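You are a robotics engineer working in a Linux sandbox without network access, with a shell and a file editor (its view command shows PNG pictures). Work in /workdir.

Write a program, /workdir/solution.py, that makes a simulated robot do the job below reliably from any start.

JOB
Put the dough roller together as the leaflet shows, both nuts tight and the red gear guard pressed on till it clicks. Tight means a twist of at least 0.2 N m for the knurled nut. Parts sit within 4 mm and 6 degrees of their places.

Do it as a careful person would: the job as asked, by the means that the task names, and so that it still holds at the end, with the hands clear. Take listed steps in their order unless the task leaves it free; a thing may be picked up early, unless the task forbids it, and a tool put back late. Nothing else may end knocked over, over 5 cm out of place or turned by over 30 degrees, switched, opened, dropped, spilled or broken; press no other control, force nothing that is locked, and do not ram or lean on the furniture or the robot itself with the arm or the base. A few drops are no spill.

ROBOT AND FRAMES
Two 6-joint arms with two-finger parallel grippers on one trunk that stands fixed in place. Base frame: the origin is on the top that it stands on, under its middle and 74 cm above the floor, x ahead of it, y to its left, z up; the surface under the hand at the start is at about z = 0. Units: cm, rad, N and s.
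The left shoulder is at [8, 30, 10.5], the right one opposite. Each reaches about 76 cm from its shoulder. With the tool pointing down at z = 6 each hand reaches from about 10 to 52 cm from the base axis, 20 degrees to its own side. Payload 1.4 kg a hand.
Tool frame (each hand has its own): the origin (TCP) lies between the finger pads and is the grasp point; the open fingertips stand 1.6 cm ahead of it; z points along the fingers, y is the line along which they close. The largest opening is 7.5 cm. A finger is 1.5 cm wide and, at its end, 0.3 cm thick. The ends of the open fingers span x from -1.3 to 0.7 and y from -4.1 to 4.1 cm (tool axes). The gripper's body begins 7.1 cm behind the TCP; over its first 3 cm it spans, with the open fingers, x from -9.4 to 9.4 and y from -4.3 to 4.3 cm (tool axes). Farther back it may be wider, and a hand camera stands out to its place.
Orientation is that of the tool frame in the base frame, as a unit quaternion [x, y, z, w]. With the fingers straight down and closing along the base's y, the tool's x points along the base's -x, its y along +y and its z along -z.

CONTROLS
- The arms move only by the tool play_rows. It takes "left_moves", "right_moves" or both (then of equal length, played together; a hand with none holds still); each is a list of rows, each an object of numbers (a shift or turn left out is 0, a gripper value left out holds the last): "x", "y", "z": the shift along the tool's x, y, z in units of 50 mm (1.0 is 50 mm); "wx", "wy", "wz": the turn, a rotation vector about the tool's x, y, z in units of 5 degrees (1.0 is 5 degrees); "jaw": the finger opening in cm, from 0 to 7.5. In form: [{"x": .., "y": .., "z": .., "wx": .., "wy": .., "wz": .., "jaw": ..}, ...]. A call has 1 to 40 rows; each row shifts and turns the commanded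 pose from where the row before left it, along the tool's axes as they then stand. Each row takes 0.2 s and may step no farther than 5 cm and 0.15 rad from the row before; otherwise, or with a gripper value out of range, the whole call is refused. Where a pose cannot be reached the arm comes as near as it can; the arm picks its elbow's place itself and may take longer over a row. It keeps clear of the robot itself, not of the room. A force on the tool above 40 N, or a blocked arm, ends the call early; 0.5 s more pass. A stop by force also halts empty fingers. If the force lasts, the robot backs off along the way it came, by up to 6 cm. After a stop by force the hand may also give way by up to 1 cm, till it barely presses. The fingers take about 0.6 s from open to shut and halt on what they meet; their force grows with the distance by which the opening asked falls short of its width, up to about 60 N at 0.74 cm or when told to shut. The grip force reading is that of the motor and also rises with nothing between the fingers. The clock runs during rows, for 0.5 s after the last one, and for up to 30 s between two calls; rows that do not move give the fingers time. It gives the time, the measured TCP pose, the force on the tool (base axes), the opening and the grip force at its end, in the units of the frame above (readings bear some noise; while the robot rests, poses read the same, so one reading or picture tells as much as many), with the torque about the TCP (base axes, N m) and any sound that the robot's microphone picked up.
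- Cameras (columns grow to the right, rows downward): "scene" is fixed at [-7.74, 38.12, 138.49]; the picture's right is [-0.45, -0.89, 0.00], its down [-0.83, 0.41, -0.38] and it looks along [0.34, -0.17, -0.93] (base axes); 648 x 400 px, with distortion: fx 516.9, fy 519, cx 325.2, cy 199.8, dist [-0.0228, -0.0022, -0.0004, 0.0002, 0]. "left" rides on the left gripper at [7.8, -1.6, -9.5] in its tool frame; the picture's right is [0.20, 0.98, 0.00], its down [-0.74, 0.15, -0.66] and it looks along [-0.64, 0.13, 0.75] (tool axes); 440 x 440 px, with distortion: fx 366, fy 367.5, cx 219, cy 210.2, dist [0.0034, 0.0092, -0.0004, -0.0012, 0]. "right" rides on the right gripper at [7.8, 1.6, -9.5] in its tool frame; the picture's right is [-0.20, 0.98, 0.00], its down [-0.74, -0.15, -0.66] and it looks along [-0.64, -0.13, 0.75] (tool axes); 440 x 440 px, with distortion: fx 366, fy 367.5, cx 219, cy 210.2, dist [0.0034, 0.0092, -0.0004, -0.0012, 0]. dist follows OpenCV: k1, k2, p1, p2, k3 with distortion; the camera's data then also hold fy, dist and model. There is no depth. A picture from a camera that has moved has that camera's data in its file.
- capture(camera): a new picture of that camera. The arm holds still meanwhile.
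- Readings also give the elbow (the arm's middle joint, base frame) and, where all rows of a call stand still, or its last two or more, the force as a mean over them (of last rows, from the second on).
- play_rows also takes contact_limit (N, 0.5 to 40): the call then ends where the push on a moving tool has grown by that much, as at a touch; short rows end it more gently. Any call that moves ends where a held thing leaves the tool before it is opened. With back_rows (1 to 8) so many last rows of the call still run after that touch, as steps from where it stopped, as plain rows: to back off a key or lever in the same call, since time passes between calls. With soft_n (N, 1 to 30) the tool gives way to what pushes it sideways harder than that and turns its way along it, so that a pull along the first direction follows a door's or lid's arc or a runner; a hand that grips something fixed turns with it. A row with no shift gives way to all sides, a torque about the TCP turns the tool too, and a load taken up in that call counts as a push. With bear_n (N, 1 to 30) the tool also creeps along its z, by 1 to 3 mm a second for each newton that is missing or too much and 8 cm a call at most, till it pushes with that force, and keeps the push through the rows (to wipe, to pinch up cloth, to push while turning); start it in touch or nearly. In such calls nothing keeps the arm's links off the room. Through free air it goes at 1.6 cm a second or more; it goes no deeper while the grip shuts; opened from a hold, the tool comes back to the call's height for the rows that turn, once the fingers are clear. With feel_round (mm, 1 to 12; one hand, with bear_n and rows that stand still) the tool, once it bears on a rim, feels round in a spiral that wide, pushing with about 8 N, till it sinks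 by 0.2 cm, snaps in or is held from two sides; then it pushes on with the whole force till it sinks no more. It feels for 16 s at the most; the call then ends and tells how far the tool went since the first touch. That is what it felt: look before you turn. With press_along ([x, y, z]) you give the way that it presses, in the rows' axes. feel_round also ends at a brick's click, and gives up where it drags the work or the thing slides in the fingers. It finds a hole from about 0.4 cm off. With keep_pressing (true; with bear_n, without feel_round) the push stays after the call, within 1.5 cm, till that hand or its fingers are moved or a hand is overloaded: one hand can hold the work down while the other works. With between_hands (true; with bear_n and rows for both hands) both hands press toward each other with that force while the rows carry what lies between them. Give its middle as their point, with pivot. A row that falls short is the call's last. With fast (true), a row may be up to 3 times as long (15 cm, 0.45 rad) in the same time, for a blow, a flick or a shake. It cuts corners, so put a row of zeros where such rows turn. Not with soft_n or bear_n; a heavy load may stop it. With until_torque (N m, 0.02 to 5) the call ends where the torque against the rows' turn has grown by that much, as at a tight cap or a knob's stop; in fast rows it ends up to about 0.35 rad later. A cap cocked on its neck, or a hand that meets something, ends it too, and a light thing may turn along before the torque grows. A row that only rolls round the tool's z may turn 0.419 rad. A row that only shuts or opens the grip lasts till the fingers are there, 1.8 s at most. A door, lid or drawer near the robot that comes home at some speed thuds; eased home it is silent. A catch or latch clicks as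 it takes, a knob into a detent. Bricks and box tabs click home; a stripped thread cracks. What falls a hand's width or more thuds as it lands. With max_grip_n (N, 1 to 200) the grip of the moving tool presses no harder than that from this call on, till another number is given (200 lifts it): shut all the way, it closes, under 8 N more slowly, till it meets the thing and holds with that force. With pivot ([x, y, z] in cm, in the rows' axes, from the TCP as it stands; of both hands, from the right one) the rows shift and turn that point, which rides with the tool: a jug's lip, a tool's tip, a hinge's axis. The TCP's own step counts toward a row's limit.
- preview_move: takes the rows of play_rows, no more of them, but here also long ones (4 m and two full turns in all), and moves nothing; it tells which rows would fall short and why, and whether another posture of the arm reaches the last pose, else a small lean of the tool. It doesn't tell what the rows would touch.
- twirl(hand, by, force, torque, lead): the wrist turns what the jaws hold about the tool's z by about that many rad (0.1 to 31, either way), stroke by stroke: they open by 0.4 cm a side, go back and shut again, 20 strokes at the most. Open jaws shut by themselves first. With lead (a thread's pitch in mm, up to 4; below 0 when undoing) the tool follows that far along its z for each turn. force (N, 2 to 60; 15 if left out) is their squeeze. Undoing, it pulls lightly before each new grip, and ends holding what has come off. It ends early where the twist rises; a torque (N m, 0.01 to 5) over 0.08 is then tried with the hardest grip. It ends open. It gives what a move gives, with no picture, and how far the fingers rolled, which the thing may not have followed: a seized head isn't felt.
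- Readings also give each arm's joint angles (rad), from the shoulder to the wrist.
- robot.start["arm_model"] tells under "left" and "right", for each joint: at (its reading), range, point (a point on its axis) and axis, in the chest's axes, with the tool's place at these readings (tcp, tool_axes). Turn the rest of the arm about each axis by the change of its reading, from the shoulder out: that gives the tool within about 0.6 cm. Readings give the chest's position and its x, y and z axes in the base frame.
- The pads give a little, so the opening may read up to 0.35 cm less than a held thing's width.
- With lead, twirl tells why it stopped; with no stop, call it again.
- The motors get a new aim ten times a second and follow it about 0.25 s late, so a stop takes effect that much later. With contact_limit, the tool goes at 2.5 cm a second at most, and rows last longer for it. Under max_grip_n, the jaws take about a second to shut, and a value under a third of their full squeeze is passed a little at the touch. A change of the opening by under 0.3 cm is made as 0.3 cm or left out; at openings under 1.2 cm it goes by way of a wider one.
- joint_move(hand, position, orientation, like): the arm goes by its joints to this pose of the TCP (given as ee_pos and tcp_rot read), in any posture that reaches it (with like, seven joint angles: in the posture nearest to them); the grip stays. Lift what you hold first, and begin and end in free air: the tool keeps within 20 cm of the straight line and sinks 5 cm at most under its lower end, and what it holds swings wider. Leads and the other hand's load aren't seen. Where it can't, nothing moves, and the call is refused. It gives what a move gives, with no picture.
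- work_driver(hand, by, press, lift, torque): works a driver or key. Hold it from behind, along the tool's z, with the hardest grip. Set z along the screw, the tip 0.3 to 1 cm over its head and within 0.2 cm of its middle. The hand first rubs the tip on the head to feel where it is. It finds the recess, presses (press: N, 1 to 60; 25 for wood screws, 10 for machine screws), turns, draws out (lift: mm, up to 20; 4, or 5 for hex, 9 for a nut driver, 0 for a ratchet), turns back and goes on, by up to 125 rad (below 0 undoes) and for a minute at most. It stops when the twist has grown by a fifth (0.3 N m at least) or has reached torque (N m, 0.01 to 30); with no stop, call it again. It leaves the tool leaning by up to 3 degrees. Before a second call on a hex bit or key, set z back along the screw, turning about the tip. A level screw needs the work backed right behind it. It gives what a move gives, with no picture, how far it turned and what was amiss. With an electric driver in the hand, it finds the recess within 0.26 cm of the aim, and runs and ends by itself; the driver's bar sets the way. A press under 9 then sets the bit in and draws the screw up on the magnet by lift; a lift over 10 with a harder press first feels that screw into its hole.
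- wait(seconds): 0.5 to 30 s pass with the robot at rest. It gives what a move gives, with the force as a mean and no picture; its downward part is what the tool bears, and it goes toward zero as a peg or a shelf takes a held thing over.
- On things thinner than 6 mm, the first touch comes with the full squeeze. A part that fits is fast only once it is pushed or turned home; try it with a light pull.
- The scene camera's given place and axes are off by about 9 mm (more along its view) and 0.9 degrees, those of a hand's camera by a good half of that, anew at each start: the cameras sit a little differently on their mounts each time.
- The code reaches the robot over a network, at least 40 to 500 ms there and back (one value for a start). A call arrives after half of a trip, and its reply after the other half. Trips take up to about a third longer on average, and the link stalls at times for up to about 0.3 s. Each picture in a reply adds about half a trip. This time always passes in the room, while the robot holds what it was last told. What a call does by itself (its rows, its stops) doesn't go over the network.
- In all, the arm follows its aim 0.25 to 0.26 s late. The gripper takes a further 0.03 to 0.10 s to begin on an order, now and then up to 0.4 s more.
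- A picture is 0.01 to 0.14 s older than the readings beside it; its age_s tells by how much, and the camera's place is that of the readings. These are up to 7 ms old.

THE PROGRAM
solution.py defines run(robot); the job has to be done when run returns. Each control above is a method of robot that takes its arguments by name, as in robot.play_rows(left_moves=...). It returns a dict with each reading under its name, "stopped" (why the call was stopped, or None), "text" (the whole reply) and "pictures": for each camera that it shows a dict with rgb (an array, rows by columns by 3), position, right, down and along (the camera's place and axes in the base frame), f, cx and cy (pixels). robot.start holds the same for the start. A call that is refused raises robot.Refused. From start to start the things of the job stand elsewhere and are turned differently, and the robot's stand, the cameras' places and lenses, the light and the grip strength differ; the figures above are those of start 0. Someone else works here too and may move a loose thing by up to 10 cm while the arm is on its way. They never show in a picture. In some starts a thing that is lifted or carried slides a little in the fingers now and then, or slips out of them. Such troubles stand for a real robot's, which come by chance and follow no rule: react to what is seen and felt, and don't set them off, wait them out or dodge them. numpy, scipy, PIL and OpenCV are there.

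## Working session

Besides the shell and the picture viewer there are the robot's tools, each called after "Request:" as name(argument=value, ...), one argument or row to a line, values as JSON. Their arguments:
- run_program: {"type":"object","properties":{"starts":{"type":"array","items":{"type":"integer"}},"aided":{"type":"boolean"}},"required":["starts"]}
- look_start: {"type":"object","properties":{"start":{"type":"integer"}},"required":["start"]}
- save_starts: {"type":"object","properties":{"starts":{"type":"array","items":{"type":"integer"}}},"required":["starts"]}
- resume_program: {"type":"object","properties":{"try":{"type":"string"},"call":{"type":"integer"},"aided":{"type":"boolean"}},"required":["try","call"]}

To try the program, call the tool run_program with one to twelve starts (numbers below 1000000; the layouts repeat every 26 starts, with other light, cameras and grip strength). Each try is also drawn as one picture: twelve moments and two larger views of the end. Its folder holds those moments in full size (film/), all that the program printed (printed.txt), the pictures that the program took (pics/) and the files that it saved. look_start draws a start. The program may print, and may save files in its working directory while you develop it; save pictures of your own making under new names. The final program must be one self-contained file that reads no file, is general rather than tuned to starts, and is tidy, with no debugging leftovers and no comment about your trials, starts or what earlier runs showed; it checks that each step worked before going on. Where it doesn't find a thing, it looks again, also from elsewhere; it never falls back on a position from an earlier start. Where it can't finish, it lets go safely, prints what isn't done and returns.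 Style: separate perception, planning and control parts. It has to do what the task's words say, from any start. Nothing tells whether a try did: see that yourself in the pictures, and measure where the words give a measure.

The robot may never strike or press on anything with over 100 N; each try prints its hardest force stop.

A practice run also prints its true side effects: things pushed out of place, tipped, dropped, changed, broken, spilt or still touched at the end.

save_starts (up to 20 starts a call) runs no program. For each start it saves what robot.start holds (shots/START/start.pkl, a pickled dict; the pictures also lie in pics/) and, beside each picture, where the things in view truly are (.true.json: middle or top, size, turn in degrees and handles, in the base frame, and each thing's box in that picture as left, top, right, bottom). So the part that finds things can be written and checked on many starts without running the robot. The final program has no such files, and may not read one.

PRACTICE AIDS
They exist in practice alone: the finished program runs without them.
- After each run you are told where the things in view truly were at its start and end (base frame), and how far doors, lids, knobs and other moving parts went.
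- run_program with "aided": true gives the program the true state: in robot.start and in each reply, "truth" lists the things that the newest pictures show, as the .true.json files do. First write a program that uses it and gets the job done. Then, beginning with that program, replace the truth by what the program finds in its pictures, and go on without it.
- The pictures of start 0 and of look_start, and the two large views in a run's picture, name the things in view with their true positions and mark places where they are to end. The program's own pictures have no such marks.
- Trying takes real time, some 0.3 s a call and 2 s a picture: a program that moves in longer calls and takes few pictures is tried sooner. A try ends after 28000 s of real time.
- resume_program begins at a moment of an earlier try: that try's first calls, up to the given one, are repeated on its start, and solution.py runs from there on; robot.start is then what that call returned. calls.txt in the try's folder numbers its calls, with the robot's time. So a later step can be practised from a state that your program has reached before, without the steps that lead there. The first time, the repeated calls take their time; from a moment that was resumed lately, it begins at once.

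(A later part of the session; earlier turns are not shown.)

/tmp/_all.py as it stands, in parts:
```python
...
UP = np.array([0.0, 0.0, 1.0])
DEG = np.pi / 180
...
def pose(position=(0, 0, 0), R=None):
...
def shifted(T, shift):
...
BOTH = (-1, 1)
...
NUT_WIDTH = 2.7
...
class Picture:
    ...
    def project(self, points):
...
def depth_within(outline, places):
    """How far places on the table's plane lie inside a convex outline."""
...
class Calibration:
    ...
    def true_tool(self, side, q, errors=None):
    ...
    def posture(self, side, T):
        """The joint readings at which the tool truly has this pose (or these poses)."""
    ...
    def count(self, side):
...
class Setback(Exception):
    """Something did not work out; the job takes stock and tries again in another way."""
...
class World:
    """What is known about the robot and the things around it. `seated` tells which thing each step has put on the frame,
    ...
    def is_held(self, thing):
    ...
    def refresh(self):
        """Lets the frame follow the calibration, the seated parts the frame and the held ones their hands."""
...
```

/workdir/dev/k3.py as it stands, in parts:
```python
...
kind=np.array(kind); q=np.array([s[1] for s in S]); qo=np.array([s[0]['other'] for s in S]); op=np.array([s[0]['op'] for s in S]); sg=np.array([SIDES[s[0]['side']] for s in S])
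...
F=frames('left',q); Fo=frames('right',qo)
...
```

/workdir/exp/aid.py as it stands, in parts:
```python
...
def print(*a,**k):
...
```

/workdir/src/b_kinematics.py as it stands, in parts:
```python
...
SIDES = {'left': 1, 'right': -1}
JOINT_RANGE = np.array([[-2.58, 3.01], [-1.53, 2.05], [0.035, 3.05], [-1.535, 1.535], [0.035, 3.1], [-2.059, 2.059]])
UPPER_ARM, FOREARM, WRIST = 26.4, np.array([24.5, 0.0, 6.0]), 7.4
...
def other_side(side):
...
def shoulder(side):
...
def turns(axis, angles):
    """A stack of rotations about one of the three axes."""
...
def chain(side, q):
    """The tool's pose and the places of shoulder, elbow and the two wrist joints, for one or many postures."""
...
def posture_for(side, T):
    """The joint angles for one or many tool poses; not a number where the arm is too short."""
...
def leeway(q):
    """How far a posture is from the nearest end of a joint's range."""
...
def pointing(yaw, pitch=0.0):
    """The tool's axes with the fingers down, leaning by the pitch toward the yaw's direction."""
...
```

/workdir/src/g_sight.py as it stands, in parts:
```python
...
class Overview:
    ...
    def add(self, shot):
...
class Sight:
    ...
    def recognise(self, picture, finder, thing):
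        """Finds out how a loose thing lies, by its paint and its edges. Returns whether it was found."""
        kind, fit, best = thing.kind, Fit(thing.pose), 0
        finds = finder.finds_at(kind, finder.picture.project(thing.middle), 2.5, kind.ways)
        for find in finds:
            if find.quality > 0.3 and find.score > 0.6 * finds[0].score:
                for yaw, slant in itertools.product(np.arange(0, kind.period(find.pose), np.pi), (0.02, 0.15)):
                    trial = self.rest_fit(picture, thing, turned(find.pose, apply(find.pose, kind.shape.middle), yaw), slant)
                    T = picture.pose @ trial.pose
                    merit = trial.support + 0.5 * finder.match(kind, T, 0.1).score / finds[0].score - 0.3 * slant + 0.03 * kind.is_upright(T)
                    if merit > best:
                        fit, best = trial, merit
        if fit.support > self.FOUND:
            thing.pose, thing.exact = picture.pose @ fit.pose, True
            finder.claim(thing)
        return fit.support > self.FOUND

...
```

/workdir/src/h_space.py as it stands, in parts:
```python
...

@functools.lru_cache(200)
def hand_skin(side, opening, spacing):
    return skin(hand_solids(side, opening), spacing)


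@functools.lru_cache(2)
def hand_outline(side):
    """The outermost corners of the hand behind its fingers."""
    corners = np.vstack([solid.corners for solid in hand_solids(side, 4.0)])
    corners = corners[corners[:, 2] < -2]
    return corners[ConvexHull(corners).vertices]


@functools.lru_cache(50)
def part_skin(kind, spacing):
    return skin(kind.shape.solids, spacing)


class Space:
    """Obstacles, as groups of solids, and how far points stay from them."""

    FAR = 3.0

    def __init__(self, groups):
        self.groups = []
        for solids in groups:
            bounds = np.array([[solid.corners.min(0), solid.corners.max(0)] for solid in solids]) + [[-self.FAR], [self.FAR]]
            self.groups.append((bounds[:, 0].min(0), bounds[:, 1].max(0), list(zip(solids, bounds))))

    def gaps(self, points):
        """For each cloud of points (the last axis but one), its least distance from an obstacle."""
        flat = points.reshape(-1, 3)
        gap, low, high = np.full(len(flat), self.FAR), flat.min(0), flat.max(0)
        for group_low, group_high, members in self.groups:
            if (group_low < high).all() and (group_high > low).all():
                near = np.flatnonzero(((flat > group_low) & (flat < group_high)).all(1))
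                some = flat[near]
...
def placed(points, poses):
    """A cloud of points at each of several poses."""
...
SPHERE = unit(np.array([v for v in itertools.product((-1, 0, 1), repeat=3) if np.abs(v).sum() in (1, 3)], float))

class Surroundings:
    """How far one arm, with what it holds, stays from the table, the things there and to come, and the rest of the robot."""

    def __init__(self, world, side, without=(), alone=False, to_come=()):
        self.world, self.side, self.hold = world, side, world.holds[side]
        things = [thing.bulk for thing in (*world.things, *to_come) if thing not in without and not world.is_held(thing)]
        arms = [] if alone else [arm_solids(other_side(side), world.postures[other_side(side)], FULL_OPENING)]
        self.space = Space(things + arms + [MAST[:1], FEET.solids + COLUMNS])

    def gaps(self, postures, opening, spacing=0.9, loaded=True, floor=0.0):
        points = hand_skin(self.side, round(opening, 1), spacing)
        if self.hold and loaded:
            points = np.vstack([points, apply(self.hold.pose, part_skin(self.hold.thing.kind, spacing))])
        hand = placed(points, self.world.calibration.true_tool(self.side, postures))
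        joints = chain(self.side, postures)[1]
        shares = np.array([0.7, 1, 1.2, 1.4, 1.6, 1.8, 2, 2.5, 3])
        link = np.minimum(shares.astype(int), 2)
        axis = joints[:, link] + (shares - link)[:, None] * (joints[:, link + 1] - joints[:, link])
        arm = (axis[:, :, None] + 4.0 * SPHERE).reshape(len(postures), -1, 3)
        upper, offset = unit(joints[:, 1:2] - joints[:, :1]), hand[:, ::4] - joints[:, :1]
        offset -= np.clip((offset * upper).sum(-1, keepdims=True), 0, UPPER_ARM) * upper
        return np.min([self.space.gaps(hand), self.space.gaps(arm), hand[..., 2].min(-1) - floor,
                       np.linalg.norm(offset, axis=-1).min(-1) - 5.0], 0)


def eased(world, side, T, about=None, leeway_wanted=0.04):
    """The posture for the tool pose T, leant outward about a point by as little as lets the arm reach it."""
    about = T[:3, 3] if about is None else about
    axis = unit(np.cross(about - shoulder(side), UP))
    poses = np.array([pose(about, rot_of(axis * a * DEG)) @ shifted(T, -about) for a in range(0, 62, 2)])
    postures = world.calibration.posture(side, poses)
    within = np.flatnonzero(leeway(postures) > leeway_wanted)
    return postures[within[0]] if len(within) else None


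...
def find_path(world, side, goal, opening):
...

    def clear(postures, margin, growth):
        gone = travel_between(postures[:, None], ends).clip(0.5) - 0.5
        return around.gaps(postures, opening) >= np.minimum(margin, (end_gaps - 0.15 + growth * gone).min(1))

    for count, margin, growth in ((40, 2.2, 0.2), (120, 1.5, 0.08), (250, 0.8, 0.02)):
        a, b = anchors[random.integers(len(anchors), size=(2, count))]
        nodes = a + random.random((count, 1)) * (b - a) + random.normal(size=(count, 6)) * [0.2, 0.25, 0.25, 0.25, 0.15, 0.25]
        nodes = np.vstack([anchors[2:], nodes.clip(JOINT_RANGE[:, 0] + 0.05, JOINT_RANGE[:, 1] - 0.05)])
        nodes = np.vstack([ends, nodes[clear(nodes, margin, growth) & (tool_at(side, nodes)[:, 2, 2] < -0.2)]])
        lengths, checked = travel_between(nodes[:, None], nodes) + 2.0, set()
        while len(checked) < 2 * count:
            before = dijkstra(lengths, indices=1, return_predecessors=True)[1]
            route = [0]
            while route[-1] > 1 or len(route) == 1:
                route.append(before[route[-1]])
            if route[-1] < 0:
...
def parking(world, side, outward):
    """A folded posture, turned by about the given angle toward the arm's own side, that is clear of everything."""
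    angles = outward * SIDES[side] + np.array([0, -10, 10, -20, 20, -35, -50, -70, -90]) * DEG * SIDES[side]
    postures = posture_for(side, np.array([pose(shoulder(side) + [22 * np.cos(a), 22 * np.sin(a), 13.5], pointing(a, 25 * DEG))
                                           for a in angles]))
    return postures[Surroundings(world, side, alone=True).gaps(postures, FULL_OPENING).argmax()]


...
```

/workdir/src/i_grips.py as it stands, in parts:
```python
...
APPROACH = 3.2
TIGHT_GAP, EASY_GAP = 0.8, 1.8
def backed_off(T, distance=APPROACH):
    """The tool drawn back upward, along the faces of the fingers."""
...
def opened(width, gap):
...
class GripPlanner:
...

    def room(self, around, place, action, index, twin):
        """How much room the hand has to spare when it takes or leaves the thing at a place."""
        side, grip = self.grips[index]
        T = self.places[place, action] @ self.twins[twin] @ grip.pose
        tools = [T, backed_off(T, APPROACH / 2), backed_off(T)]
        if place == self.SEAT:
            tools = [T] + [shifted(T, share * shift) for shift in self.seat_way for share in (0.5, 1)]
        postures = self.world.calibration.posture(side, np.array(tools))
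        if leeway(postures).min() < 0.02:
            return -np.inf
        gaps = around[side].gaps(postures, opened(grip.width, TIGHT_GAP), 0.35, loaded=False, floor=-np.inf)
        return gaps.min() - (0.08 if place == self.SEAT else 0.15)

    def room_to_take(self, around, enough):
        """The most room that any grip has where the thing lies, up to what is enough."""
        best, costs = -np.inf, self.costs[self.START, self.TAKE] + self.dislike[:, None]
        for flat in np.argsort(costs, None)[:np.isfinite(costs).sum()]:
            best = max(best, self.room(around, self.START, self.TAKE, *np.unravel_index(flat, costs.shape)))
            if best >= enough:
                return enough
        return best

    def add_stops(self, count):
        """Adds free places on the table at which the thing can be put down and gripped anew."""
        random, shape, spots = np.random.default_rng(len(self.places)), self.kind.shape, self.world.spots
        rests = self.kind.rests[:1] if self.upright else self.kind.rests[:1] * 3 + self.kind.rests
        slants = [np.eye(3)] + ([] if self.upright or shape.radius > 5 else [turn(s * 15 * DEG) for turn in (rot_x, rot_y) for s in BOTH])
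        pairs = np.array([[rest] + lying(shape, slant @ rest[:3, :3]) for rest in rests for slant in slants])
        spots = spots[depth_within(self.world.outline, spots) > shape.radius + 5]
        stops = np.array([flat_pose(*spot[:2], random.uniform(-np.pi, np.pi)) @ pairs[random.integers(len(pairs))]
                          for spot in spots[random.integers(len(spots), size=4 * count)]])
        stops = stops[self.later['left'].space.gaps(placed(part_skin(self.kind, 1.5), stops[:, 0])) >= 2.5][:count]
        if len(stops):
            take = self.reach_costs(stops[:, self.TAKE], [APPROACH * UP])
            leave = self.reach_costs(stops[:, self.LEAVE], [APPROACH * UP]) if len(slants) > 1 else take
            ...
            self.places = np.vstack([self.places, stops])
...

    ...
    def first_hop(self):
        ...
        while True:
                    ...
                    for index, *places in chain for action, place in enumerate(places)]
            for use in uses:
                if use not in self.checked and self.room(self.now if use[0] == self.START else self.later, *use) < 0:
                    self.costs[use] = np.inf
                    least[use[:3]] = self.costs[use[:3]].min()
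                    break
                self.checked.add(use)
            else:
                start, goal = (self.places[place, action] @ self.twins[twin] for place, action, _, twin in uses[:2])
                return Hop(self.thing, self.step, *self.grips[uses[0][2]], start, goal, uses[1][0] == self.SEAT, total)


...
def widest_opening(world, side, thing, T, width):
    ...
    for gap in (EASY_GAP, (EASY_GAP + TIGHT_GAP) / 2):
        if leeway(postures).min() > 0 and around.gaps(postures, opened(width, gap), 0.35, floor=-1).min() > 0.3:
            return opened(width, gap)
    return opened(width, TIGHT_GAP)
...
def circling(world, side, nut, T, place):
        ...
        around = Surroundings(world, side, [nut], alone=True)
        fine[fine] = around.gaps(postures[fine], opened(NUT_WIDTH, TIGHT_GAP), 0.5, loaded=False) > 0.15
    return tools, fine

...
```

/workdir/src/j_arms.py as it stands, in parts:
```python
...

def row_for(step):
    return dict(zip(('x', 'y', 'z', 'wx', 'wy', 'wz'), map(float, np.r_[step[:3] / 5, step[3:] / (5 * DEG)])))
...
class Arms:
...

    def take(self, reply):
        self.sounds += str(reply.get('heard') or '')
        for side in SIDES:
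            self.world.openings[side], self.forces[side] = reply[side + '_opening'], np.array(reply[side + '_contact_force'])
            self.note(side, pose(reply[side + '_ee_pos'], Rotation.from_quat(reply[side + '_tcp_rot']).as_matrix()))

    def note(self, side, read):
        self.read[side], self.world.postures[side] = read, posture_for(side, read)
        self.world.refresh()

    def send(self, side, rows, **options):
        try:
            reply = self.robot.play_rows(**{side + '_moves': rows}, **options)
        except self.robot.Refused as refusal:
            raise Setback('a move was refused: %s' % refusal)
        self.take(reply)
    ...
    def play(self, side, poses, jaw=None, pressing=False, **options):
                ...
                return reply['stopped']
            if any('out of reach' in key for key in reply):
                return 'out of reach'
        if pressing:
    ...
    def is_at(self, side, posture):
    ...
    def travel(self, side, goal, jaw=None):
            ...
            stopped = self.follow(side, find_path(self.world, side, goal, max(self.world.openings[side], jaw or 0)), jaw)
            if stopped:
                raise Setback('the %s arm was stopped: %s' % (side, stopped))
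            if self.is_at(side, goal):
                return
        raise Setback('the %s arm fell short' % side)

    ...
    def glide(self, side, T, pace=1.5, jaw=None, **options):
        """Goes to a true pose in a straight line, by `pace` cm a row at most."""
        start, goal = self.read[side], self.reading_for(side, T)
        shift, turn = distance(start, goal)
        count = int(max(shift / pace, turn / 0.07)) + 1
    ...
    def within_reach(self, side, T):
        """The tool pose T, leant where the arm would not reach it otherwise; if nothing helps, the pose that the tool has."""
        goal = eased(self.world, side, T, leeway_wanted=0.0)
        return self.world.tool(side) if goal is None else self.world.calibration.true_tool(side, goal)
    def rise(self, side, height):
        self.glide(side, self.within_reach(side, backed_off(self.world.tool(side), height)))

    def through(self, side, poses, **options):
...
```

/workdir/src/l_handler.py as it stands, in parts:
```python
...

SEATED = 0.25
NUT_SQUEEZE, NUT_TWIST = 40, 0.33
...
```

View /tmp/m.png

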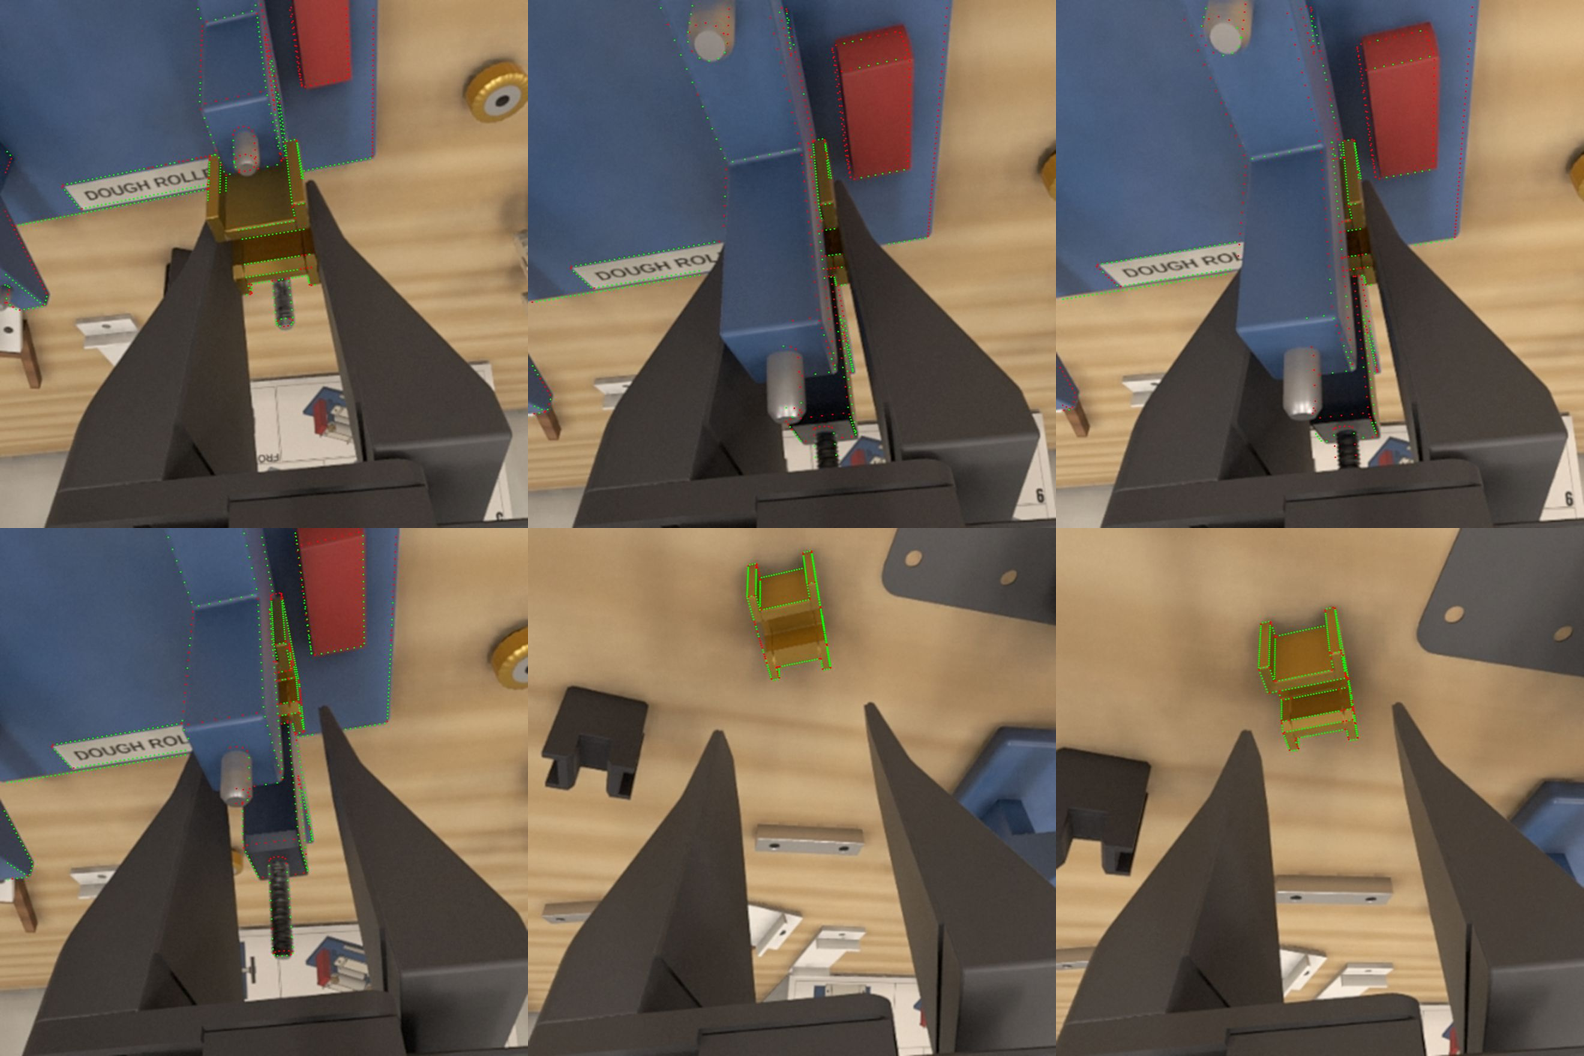

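```bash
cd /workdir; cat > dev/ed.py <<'EOF'
def sub(p,a,b):
    p='/workdir/'+(p if '/' in p else 'src/'+p); s=open(p).read(); assert s.count(a)==1,(p,a,s.count(a)); open(p,'w').write(s.replace(a,b))
def cut(p,a,b,new):
    """replaces from the start of a up to (not including) b; b None = to the end"""
    p='/workdir/'+(p if '/' in p else 'src/'+p); s=open(p).read(); assert s.count(a)==1,(p,a,s.count(a)); i=s.index(a); j=len(s) if b is None else s.index(b,i); open(p,'w').write(s[:i]+new+s[j:])
EOF
cd dev; python - <<'EOF'
from ed import *
sub('b_kinematics.py','[0.035, 3.05]','[0.27, 3.05]')
open('/workdir/src/b_kinematics.py','a').write('''

@functools.lru_cache(200)
def hand_balls(side, opening):
    """The hand as a cluster of balls (x, y, z, radius), which is how the robot keeps it clear of itself."""
    tip, front, back = np.array([[0.2, 0, 1.15, 0.4], [0.15, 1.85, -6.3, 0.9], [-8.5, 1.45, -6.3, 1.3]]) + [0, opening / 2, 0, 0]
    half = np.vstack([np.linspace(tip, front, 6), np.linspace(tip, back, 8)[1:], np.linspace(front, back, 5)[1:-1],
                      np.linspace([-6.65, 0.8, -8.45, 3.25], [-0.45, 3.8, -8.35, 0.7], 4)])
    camera = np.vstack([np.linspace([0.7, -1, -13.6, 0.6], [8.5, -1.85, -11.6, 1.75], 5), [8.1, -1.75, -10.2, 1.25]])
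    return np.vstack([half, half * [1, -1, 1, 1], camera * [1, SIDES[side], 1, 1], np.linspace([-4.4, 0, -11, 3.2], [-4.1, 0, -17, 3.5], 3)])


def capsule_gaps(points, start, end, radius, end_radius=None):
    along = end - start
    share = np.clip(((points - start) * along).sum(-1) / (along * along).sum(-1), 0, 1)
    return np.linalg.norm(points - start - share[..., None] * along, axis=-1) - radius - share * ((end_radius or radius) - radius)


def body_gaps(points, side, postures, other):
    """How far points, a cloud for each posture of one arm, are from the zones that the robot keeps clear round its feet,
    its mast, that arm's upper part and the other arm in its posture (if None, only its shoulder)."""
    x, y, z = np.moveaxis(points, -1, 0)
    gaps = [np.linalg.norm(np.maximum(0, [np.abs(x - 5.9) - 1.05, np.abs(np.abs(y) - 30) - 8.25, z - 4.15]), axis=0) - 3.0,
            np.maximum(np.hypot(x, y) - 5.05, z - 4.95), capsule_gaps(points, np.array([3, 0, 3.6]), np.array([-19, 0, 55]), 2.0)]
    for name, q in ((side, postures), (other_side(side), None if other is None else other[None])):
        if q is None:
            gaps.append(capsule_gaps(points, shoulder(name), shoulder(name) + UPPER_ARM * UP, 5.5))
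            continue
        tool, joints = chain(name, q)
        plane, joints = turns(2, -SIDES[name] * q[:, 0]), joints[:, :, None]
        motor = [shoulder(name) + (plane @ [1.1, s * 2.0, -0.8])[:, None] for s in BOTH]
        gaps += [capsule_gaps(points, *motor, 3.95), capsule_gaps(points, joints[:, 0], joints[:, 1], 4.25, 3.45)]
        if name != side:
            gaps += [capsule_gaps(points, joints[:, 1], joints[:, 2], 6.5), capsule_gaps(points, joints[:, 2], tool[:, None, :3, 3], 11.0)]
    return np.min(gaps, 0)
''')
cut('h_space.py','class Surroundings:','def eased(','''class Surroundings:
    """How far one arm, with what it holds, stays from the table, the things there and to come, and the rest of the robot.
    With `alone`, the other arm is taken to be out of the way."""

    def __init__(self, world, side, without=(), alone=False, to_come=()):
        self.world, self.side, self.hold = world, side, world.holds[side]
        self.other = None if alone else world.postures[other_side(side)]
        self.space = Space([thing.bulk for thing in (*world.things, *to_come) if thing not in without and not world.is_held(thing)])

    def own_gaps(self, postures, opening):
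        """How far the hand and wrist stay from the zones that the robot keeps clear."""
        tools, joints = chain(self.side, postures)
        balls = hand_balls(self.side, round(opening, 1))
        ahead = turns(2, -SIDES[self.side] * postures[:, 0]) @ turns(1, postures[:, 1:4].sum(1) - np.pi) @ [6.5, 0, 0]
        points = np.hstack([placed(balls[:, :3], tools), joints[:, 2:], (joints[:, 3] + ahead)[:, None]])
        return (body_gaps(points, self.side, postures, self.other) - np.r_[balls[:, 3], 3.3, 3.55, 3.7]).min(-1)

    def gaps(self, postures, opening, spacing=0.9, loaded=True, floor=0.0):
        tools, joints = self.world.calibration.true_tool(self.side, postures), chain(self.side, postures)[1]
        hand = placed(hand_skin(self.side, round(opening, 1), spacing), tools)
        gaps = [self.own_gaps(postures, opening)]
        if self.hold and loaded:
            part = placed(part_skin(self.hold.thing.kind, spacing), tools @ self.hold.pose)
            hand = np.hstack([hand, part])
            gaps.append(body_gaps(part[:, ::5], self.side, postures, self.other).min(-1) + 0.5)
        shares = np.array([0.7, 1, 1.2, 1.4, 1.6, 1.8, 2, 2.5, 3])
        link = np.minimum(shares.astype(int), 2)
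        axis = joints[:, link] + (shares - link)[:, None] * (joints[:, link + 1] - joints[:, link])
        arm = (axis[:, :, None] + 4.0 * SPHERE).reshape(len(postures), -1, 3)
        return np.min(gaps + [self.space.gaps(hand), self.space.gaps(arm), hand[..., 2].min(-1) - floor], 0)


''')
sub('h_space.py','''        nodes = np.vstack([anchors[2:], nodes.clip(JOINT_RANGE[:, 0] + 0.05, JOINT_RANGE[:, 1] - 0.05)])''',
 '''        nodes = np.vstack([anchors[2:], nodes.clip(JOINT_RANGE[:, 0] + [0.1, 0.1, 0.3, 0.1, 0.2, 0.1], JOINT_RANGE[:, 1] - 0.1)])''')
sub('h_space.py','[22 * np.cos(a), 22 * np.sin(a), 13.5], pointing(a, 25 * DEG)','[29 * np.cos(a), 29 * np.sin(a), 13.5], pointing(a, 25 * DEG)')
cut('i_grips.py','    def room(self, around','    def room_to_take','''    def room(self, around, place, action, index, twin):
        """How much room the hand has to spare when it takes or leaves the thing at a place, and the cost of its being little."""
        side, grip = self.grips[index]
        T = self.places[place, action] @ self.twins[twin] @ grip.pose
        tools = [T, backed_off(T, APPROACH / 2), backed_off(T)]
        if place == self.SEAT:
            tools = [T] + [shifted(T, share * shift) for shift in self.seat_way for share in (0.5, 1)]
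        postures, opening = self.world.calibration.posture(side, np.array(tools)), opened(grip.width, TIGHT_GAP)
        own = around[side].own_gaps(postures, opening).min() if leeway(postures).min() > 0.02 else -np.inf
        if own < 0:
            return own, np.inf
        room = around[side].gaps(postures, opening, 0.35, loaded=False, floor=-np.inf).min() - (0.08 if place == self.SEAT else 0.15)
        return room, np.inf if room < 0 else 4 * max(0, 1.2 - own) + 4 * max(0, 0.4 - room) * (place != self.SEAT)

''')
sub('i_grips.py','*np.unravel_index(flat, costs.shape)))','*np.unravel_index(flat, costs.shape))[0])')
cut('i_grips.py','            for use in uses:','            else:\n                start, goal','''            for use in uses:
                extra = 0 if use in self.checked else self.room(self.now if use[0] == self.START else self.later, *use)[1]
                self.checked.add(use)
                if extra:
                    self.costs[use] += extra
                    least[use[:3]] = self.costs[use[:3]].min()
                    break
''')
sub('i_grips.py','''        spots = spots[depth_within(self.world.outline, spots) > shape.radius + 5]
''','''        off_robot = np.min([np.linalg.norm((spots - foot)[:, :2], axis=1) for foot in (*map(shoulder, SIDES), 0)], 0)
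        spots = spots[(depth_within(self.world.outline, spots) > shape.radius + 5) & (off_robot > shape.radius + 14)]
''')
sub('i_grips.py','''        if leeway(postures).min() > 0 and around.gaps(postures, opened(width, gap), 0.35, floor=-1).min() > 0.3:
''','''        if leeway(postures).min() > 0 and around.gaps(postures, opened(width, gap), 0.35, floor=-1).min() > 0.3 \\
                and around.own_gaps(postures, opened(width, gap)).min() > 1:
''')
sub('i_grips.py','''        fine[fine] = around.gaps(postures[fine], opened(NUT_WIDTH, TIGHT_GAP), 0.5, loaded=False) > 0.15
''','''        opening = opened(NUT_WIDTH, TIGHT_GAP)
        fine[fine] = (around.gaps(postures[fine], opening, 0.5, loaded=False) > 0.15) & (around.own_gaps(postures[fine], opening) > 0.8)
''')
cut('j_arms.py','    def take(self, reply):','    def send(','''    def take(self, reply):
        self.sounds += str(reply.get('heard') or '')
        for side in SIDES:
            self.world.openings[side], self.forces[side] = reply[side + '_opening'], np.array(reply[side + '_contact_force'])
            self.world.postures[side] = np.delete(reply[side + '_joint angles'], 2)
            self.note(side, pose(reply[side + '_ee_pos'], Rotation.from_quat(reply[side + '_tcp_rot']).as_matrix()))

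    def note(self, side, read):
        """Takes in the tool's pose as it reads, which tells the joint angles more finely than their own readings do."""
        self.read[side], posture = read, posture_for(side, read)
        if np.abs(posture - self.world.postures[side]).max() < 0.05:
            self.world.postures[side] = posture
        self.world.refresh()

''')
sub('j_arms.py','''            if stopped:
                raise Setback('the %s arm was stopped: %s' % (side, stopped))
            if self.is_at(side, goal):
                return
''','''            if stopped and stopped != OUT_OF_REACH:
                raise Setback('the %s arm was stopped: %s' % (side, stopped))
            if self.is_at(side, goal):
                return
''')
sub('j_arms.py',"""if any('out of reach' in key for key in reply):
                return 'out of reach'""","""if any(OUT_OF_REACH in key for key in reply):
                return OUT_OF_REACH""")
sub('j_arms.py','def row_for(step):',"OUT_OF_REACH = 'out of reach'\n\n\ndef row_for(step):")
sub('j_arms.py','''        self.glide(side, self.within_reach(side, backed_off(self.world.tool(side), height)))
''','''        """Draws the tool back upward."""
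        T = self.world.tool(side)
        self.through(side, [self.within_reach(side, backed_off(T, h)) for h in np.linspace(0, height, int(height / 1.2) + 2)[1:]])
''')
sub('j_arms.py','leeway_wanted=0.0)','leeway_wanted=0.015)')
sub('l_handler.py','SEATED = 0.25','SEATED = 0.42')
sub('g_sight.py','finder.picture.project(thing.middle), 2.5, kind.ways)','finder.picture.project(thing.middle), 2.5, kind.ways if kind in self.world.strayed else kind.usual)')
EOF
cat > k4.py <<'EOF'
from k1 import *
w=World(); B=[];F=[]
for o in D:
    w.postures[other_side(o['side'])]=o['other']; a=Surroundings(w,o['side']); Q=o['Q']
    if o['row'] is None: F.append(a.own_gaps(Q[-1:],o['op'])[0])
    elif o['row']>=10:
        f=max(8,o['row']-min(o['short'],1.0)/0.4); i=int(f); B.append(a.own_gaps((Q[i]+(f-i)*(Q[i+1]-Q[i]))[None],o['op'])[0])
print(np.percentile(B,[0,1,10,50,90,99,100]).round(2),np.percentile(F,[0,1,10]).round(2))
print(np.degrees(parking(w,'left',65*DEG)))
EOF
python k4.py; sed -i 's/55\*DEG/65*DEG/g' plan.py; (timeout 500 python plan.py 2 9 20 > /tmp/p1.txt 2>&1 &  timeout 500 python plan.py 3 0 > /tmp/p2.txt 2>&1; wait); cat /tmp/p1.txt /tmp/p2.txt
```

```text
[-1.98 -0.86 -0.36  0.11  0.52  0.83  1.31] [-2.91 -0.89 -0.12]
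[-65.     -4.252  82.635  76.617  90.      0.   ]
 2  L3.0 R8.5 L0.4 | L0.4 | L0.2 R0.6 | L0.1 | R0.6 R3.3 L0.3 | L0.2s42 L0.5s30 | L5.8 L0.9 | L0.4 R0.4 |  32s paths 22s ahead 3s
 9  R0.3 R4.9 | L4.0 R0.4 | R0.2 R0.3 | R2.1 | R0.3 R1.4 | R0.2s41 R0.3s42 | L3.6 R0.6 | R0.0 R0.6 |  42s paths 29s ahead 3s
20  R0.1 FAIL short bearing take | L3.7 R3.2 R3.2 R3.2 R3.2 R3.2 R3.2 R3.2 FAIL plain roll seat | R3.1 R3.0 R3.0 R3.0 R3.0 R3.0 R3.0 R3.0 FAIL tall bearing seat | L3.6 L3.4 L3.4 L3.4 L3.4 L3.4 L3.4 L3.4 FAIL handwheel roll seat | R3.3 R3.1 R3.1 R3.1 R3.1 R3.1 R3.1 R3.1 FAIL cap seat | R3.1 R2.9 R2.9 R2.9 R2.9 R2.9 R2.9 R2.9 FAIL nut seat | R4.0 R3.4 R3.2 R3.2 R3.2 R3.2 R3.2 R3.2 FAIL guard seat | R3.2 R2.8 R2.8 R2.8 R2.8 R2.8 R2.8 R2.8 FAIL plate seat |  71s paths 10s ahead 21s
 3  L0.1 L10.0 L0.1 | L0.9 | L0.2 L4.9 | L0.7 | L0.2 L0.4 | L0.2s42 L2.0s43 | L4.2 | L0.0 L1.6 |  38s paths 26s ahead 4s
 0  L0.3 R2.6 | L0.4 | L1.1 R1.4 | L0.4 | L0.3 L1.0 | L0.2s42 L0.2s41 | L3.0 | L0.4 R5.6 L0.0 |  32s paths 24s ahead 3s
```

```bash
cd /workdir && ls && cat mk.sh && wc -l src/*.py
```

```text
dev
exp
mk.sh
old
pics
resume.txt
runs
shots
solution.py
src
start0
#!/bin/sh
# mk.sh [final]: builds solution.py from src (with the dev spy unless "final")
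cd /workdir
if [ "$1" = final ]; then cat src/*.py > solution.py; else cat src/*.py exp/aid.py > solution.py; fi
python -c "import solution" && wc -l solution.py
   246 src/a_geometry.py
   162 src/b_kinematics.py
   240 src/c_parts.py
   224 src/d_edges.py
   173 src/d_tints.py
    63 src/e_calibration.py
    94 src/f_world.py
   214 src/g_sight.py
   192 src/h_space.py
   251 src/i_grips.py
   174 src/j_arms.py
   148 src/k_scout.py
   165 src/l_handler.py
   126 src/m_job.py
  2472 total
```

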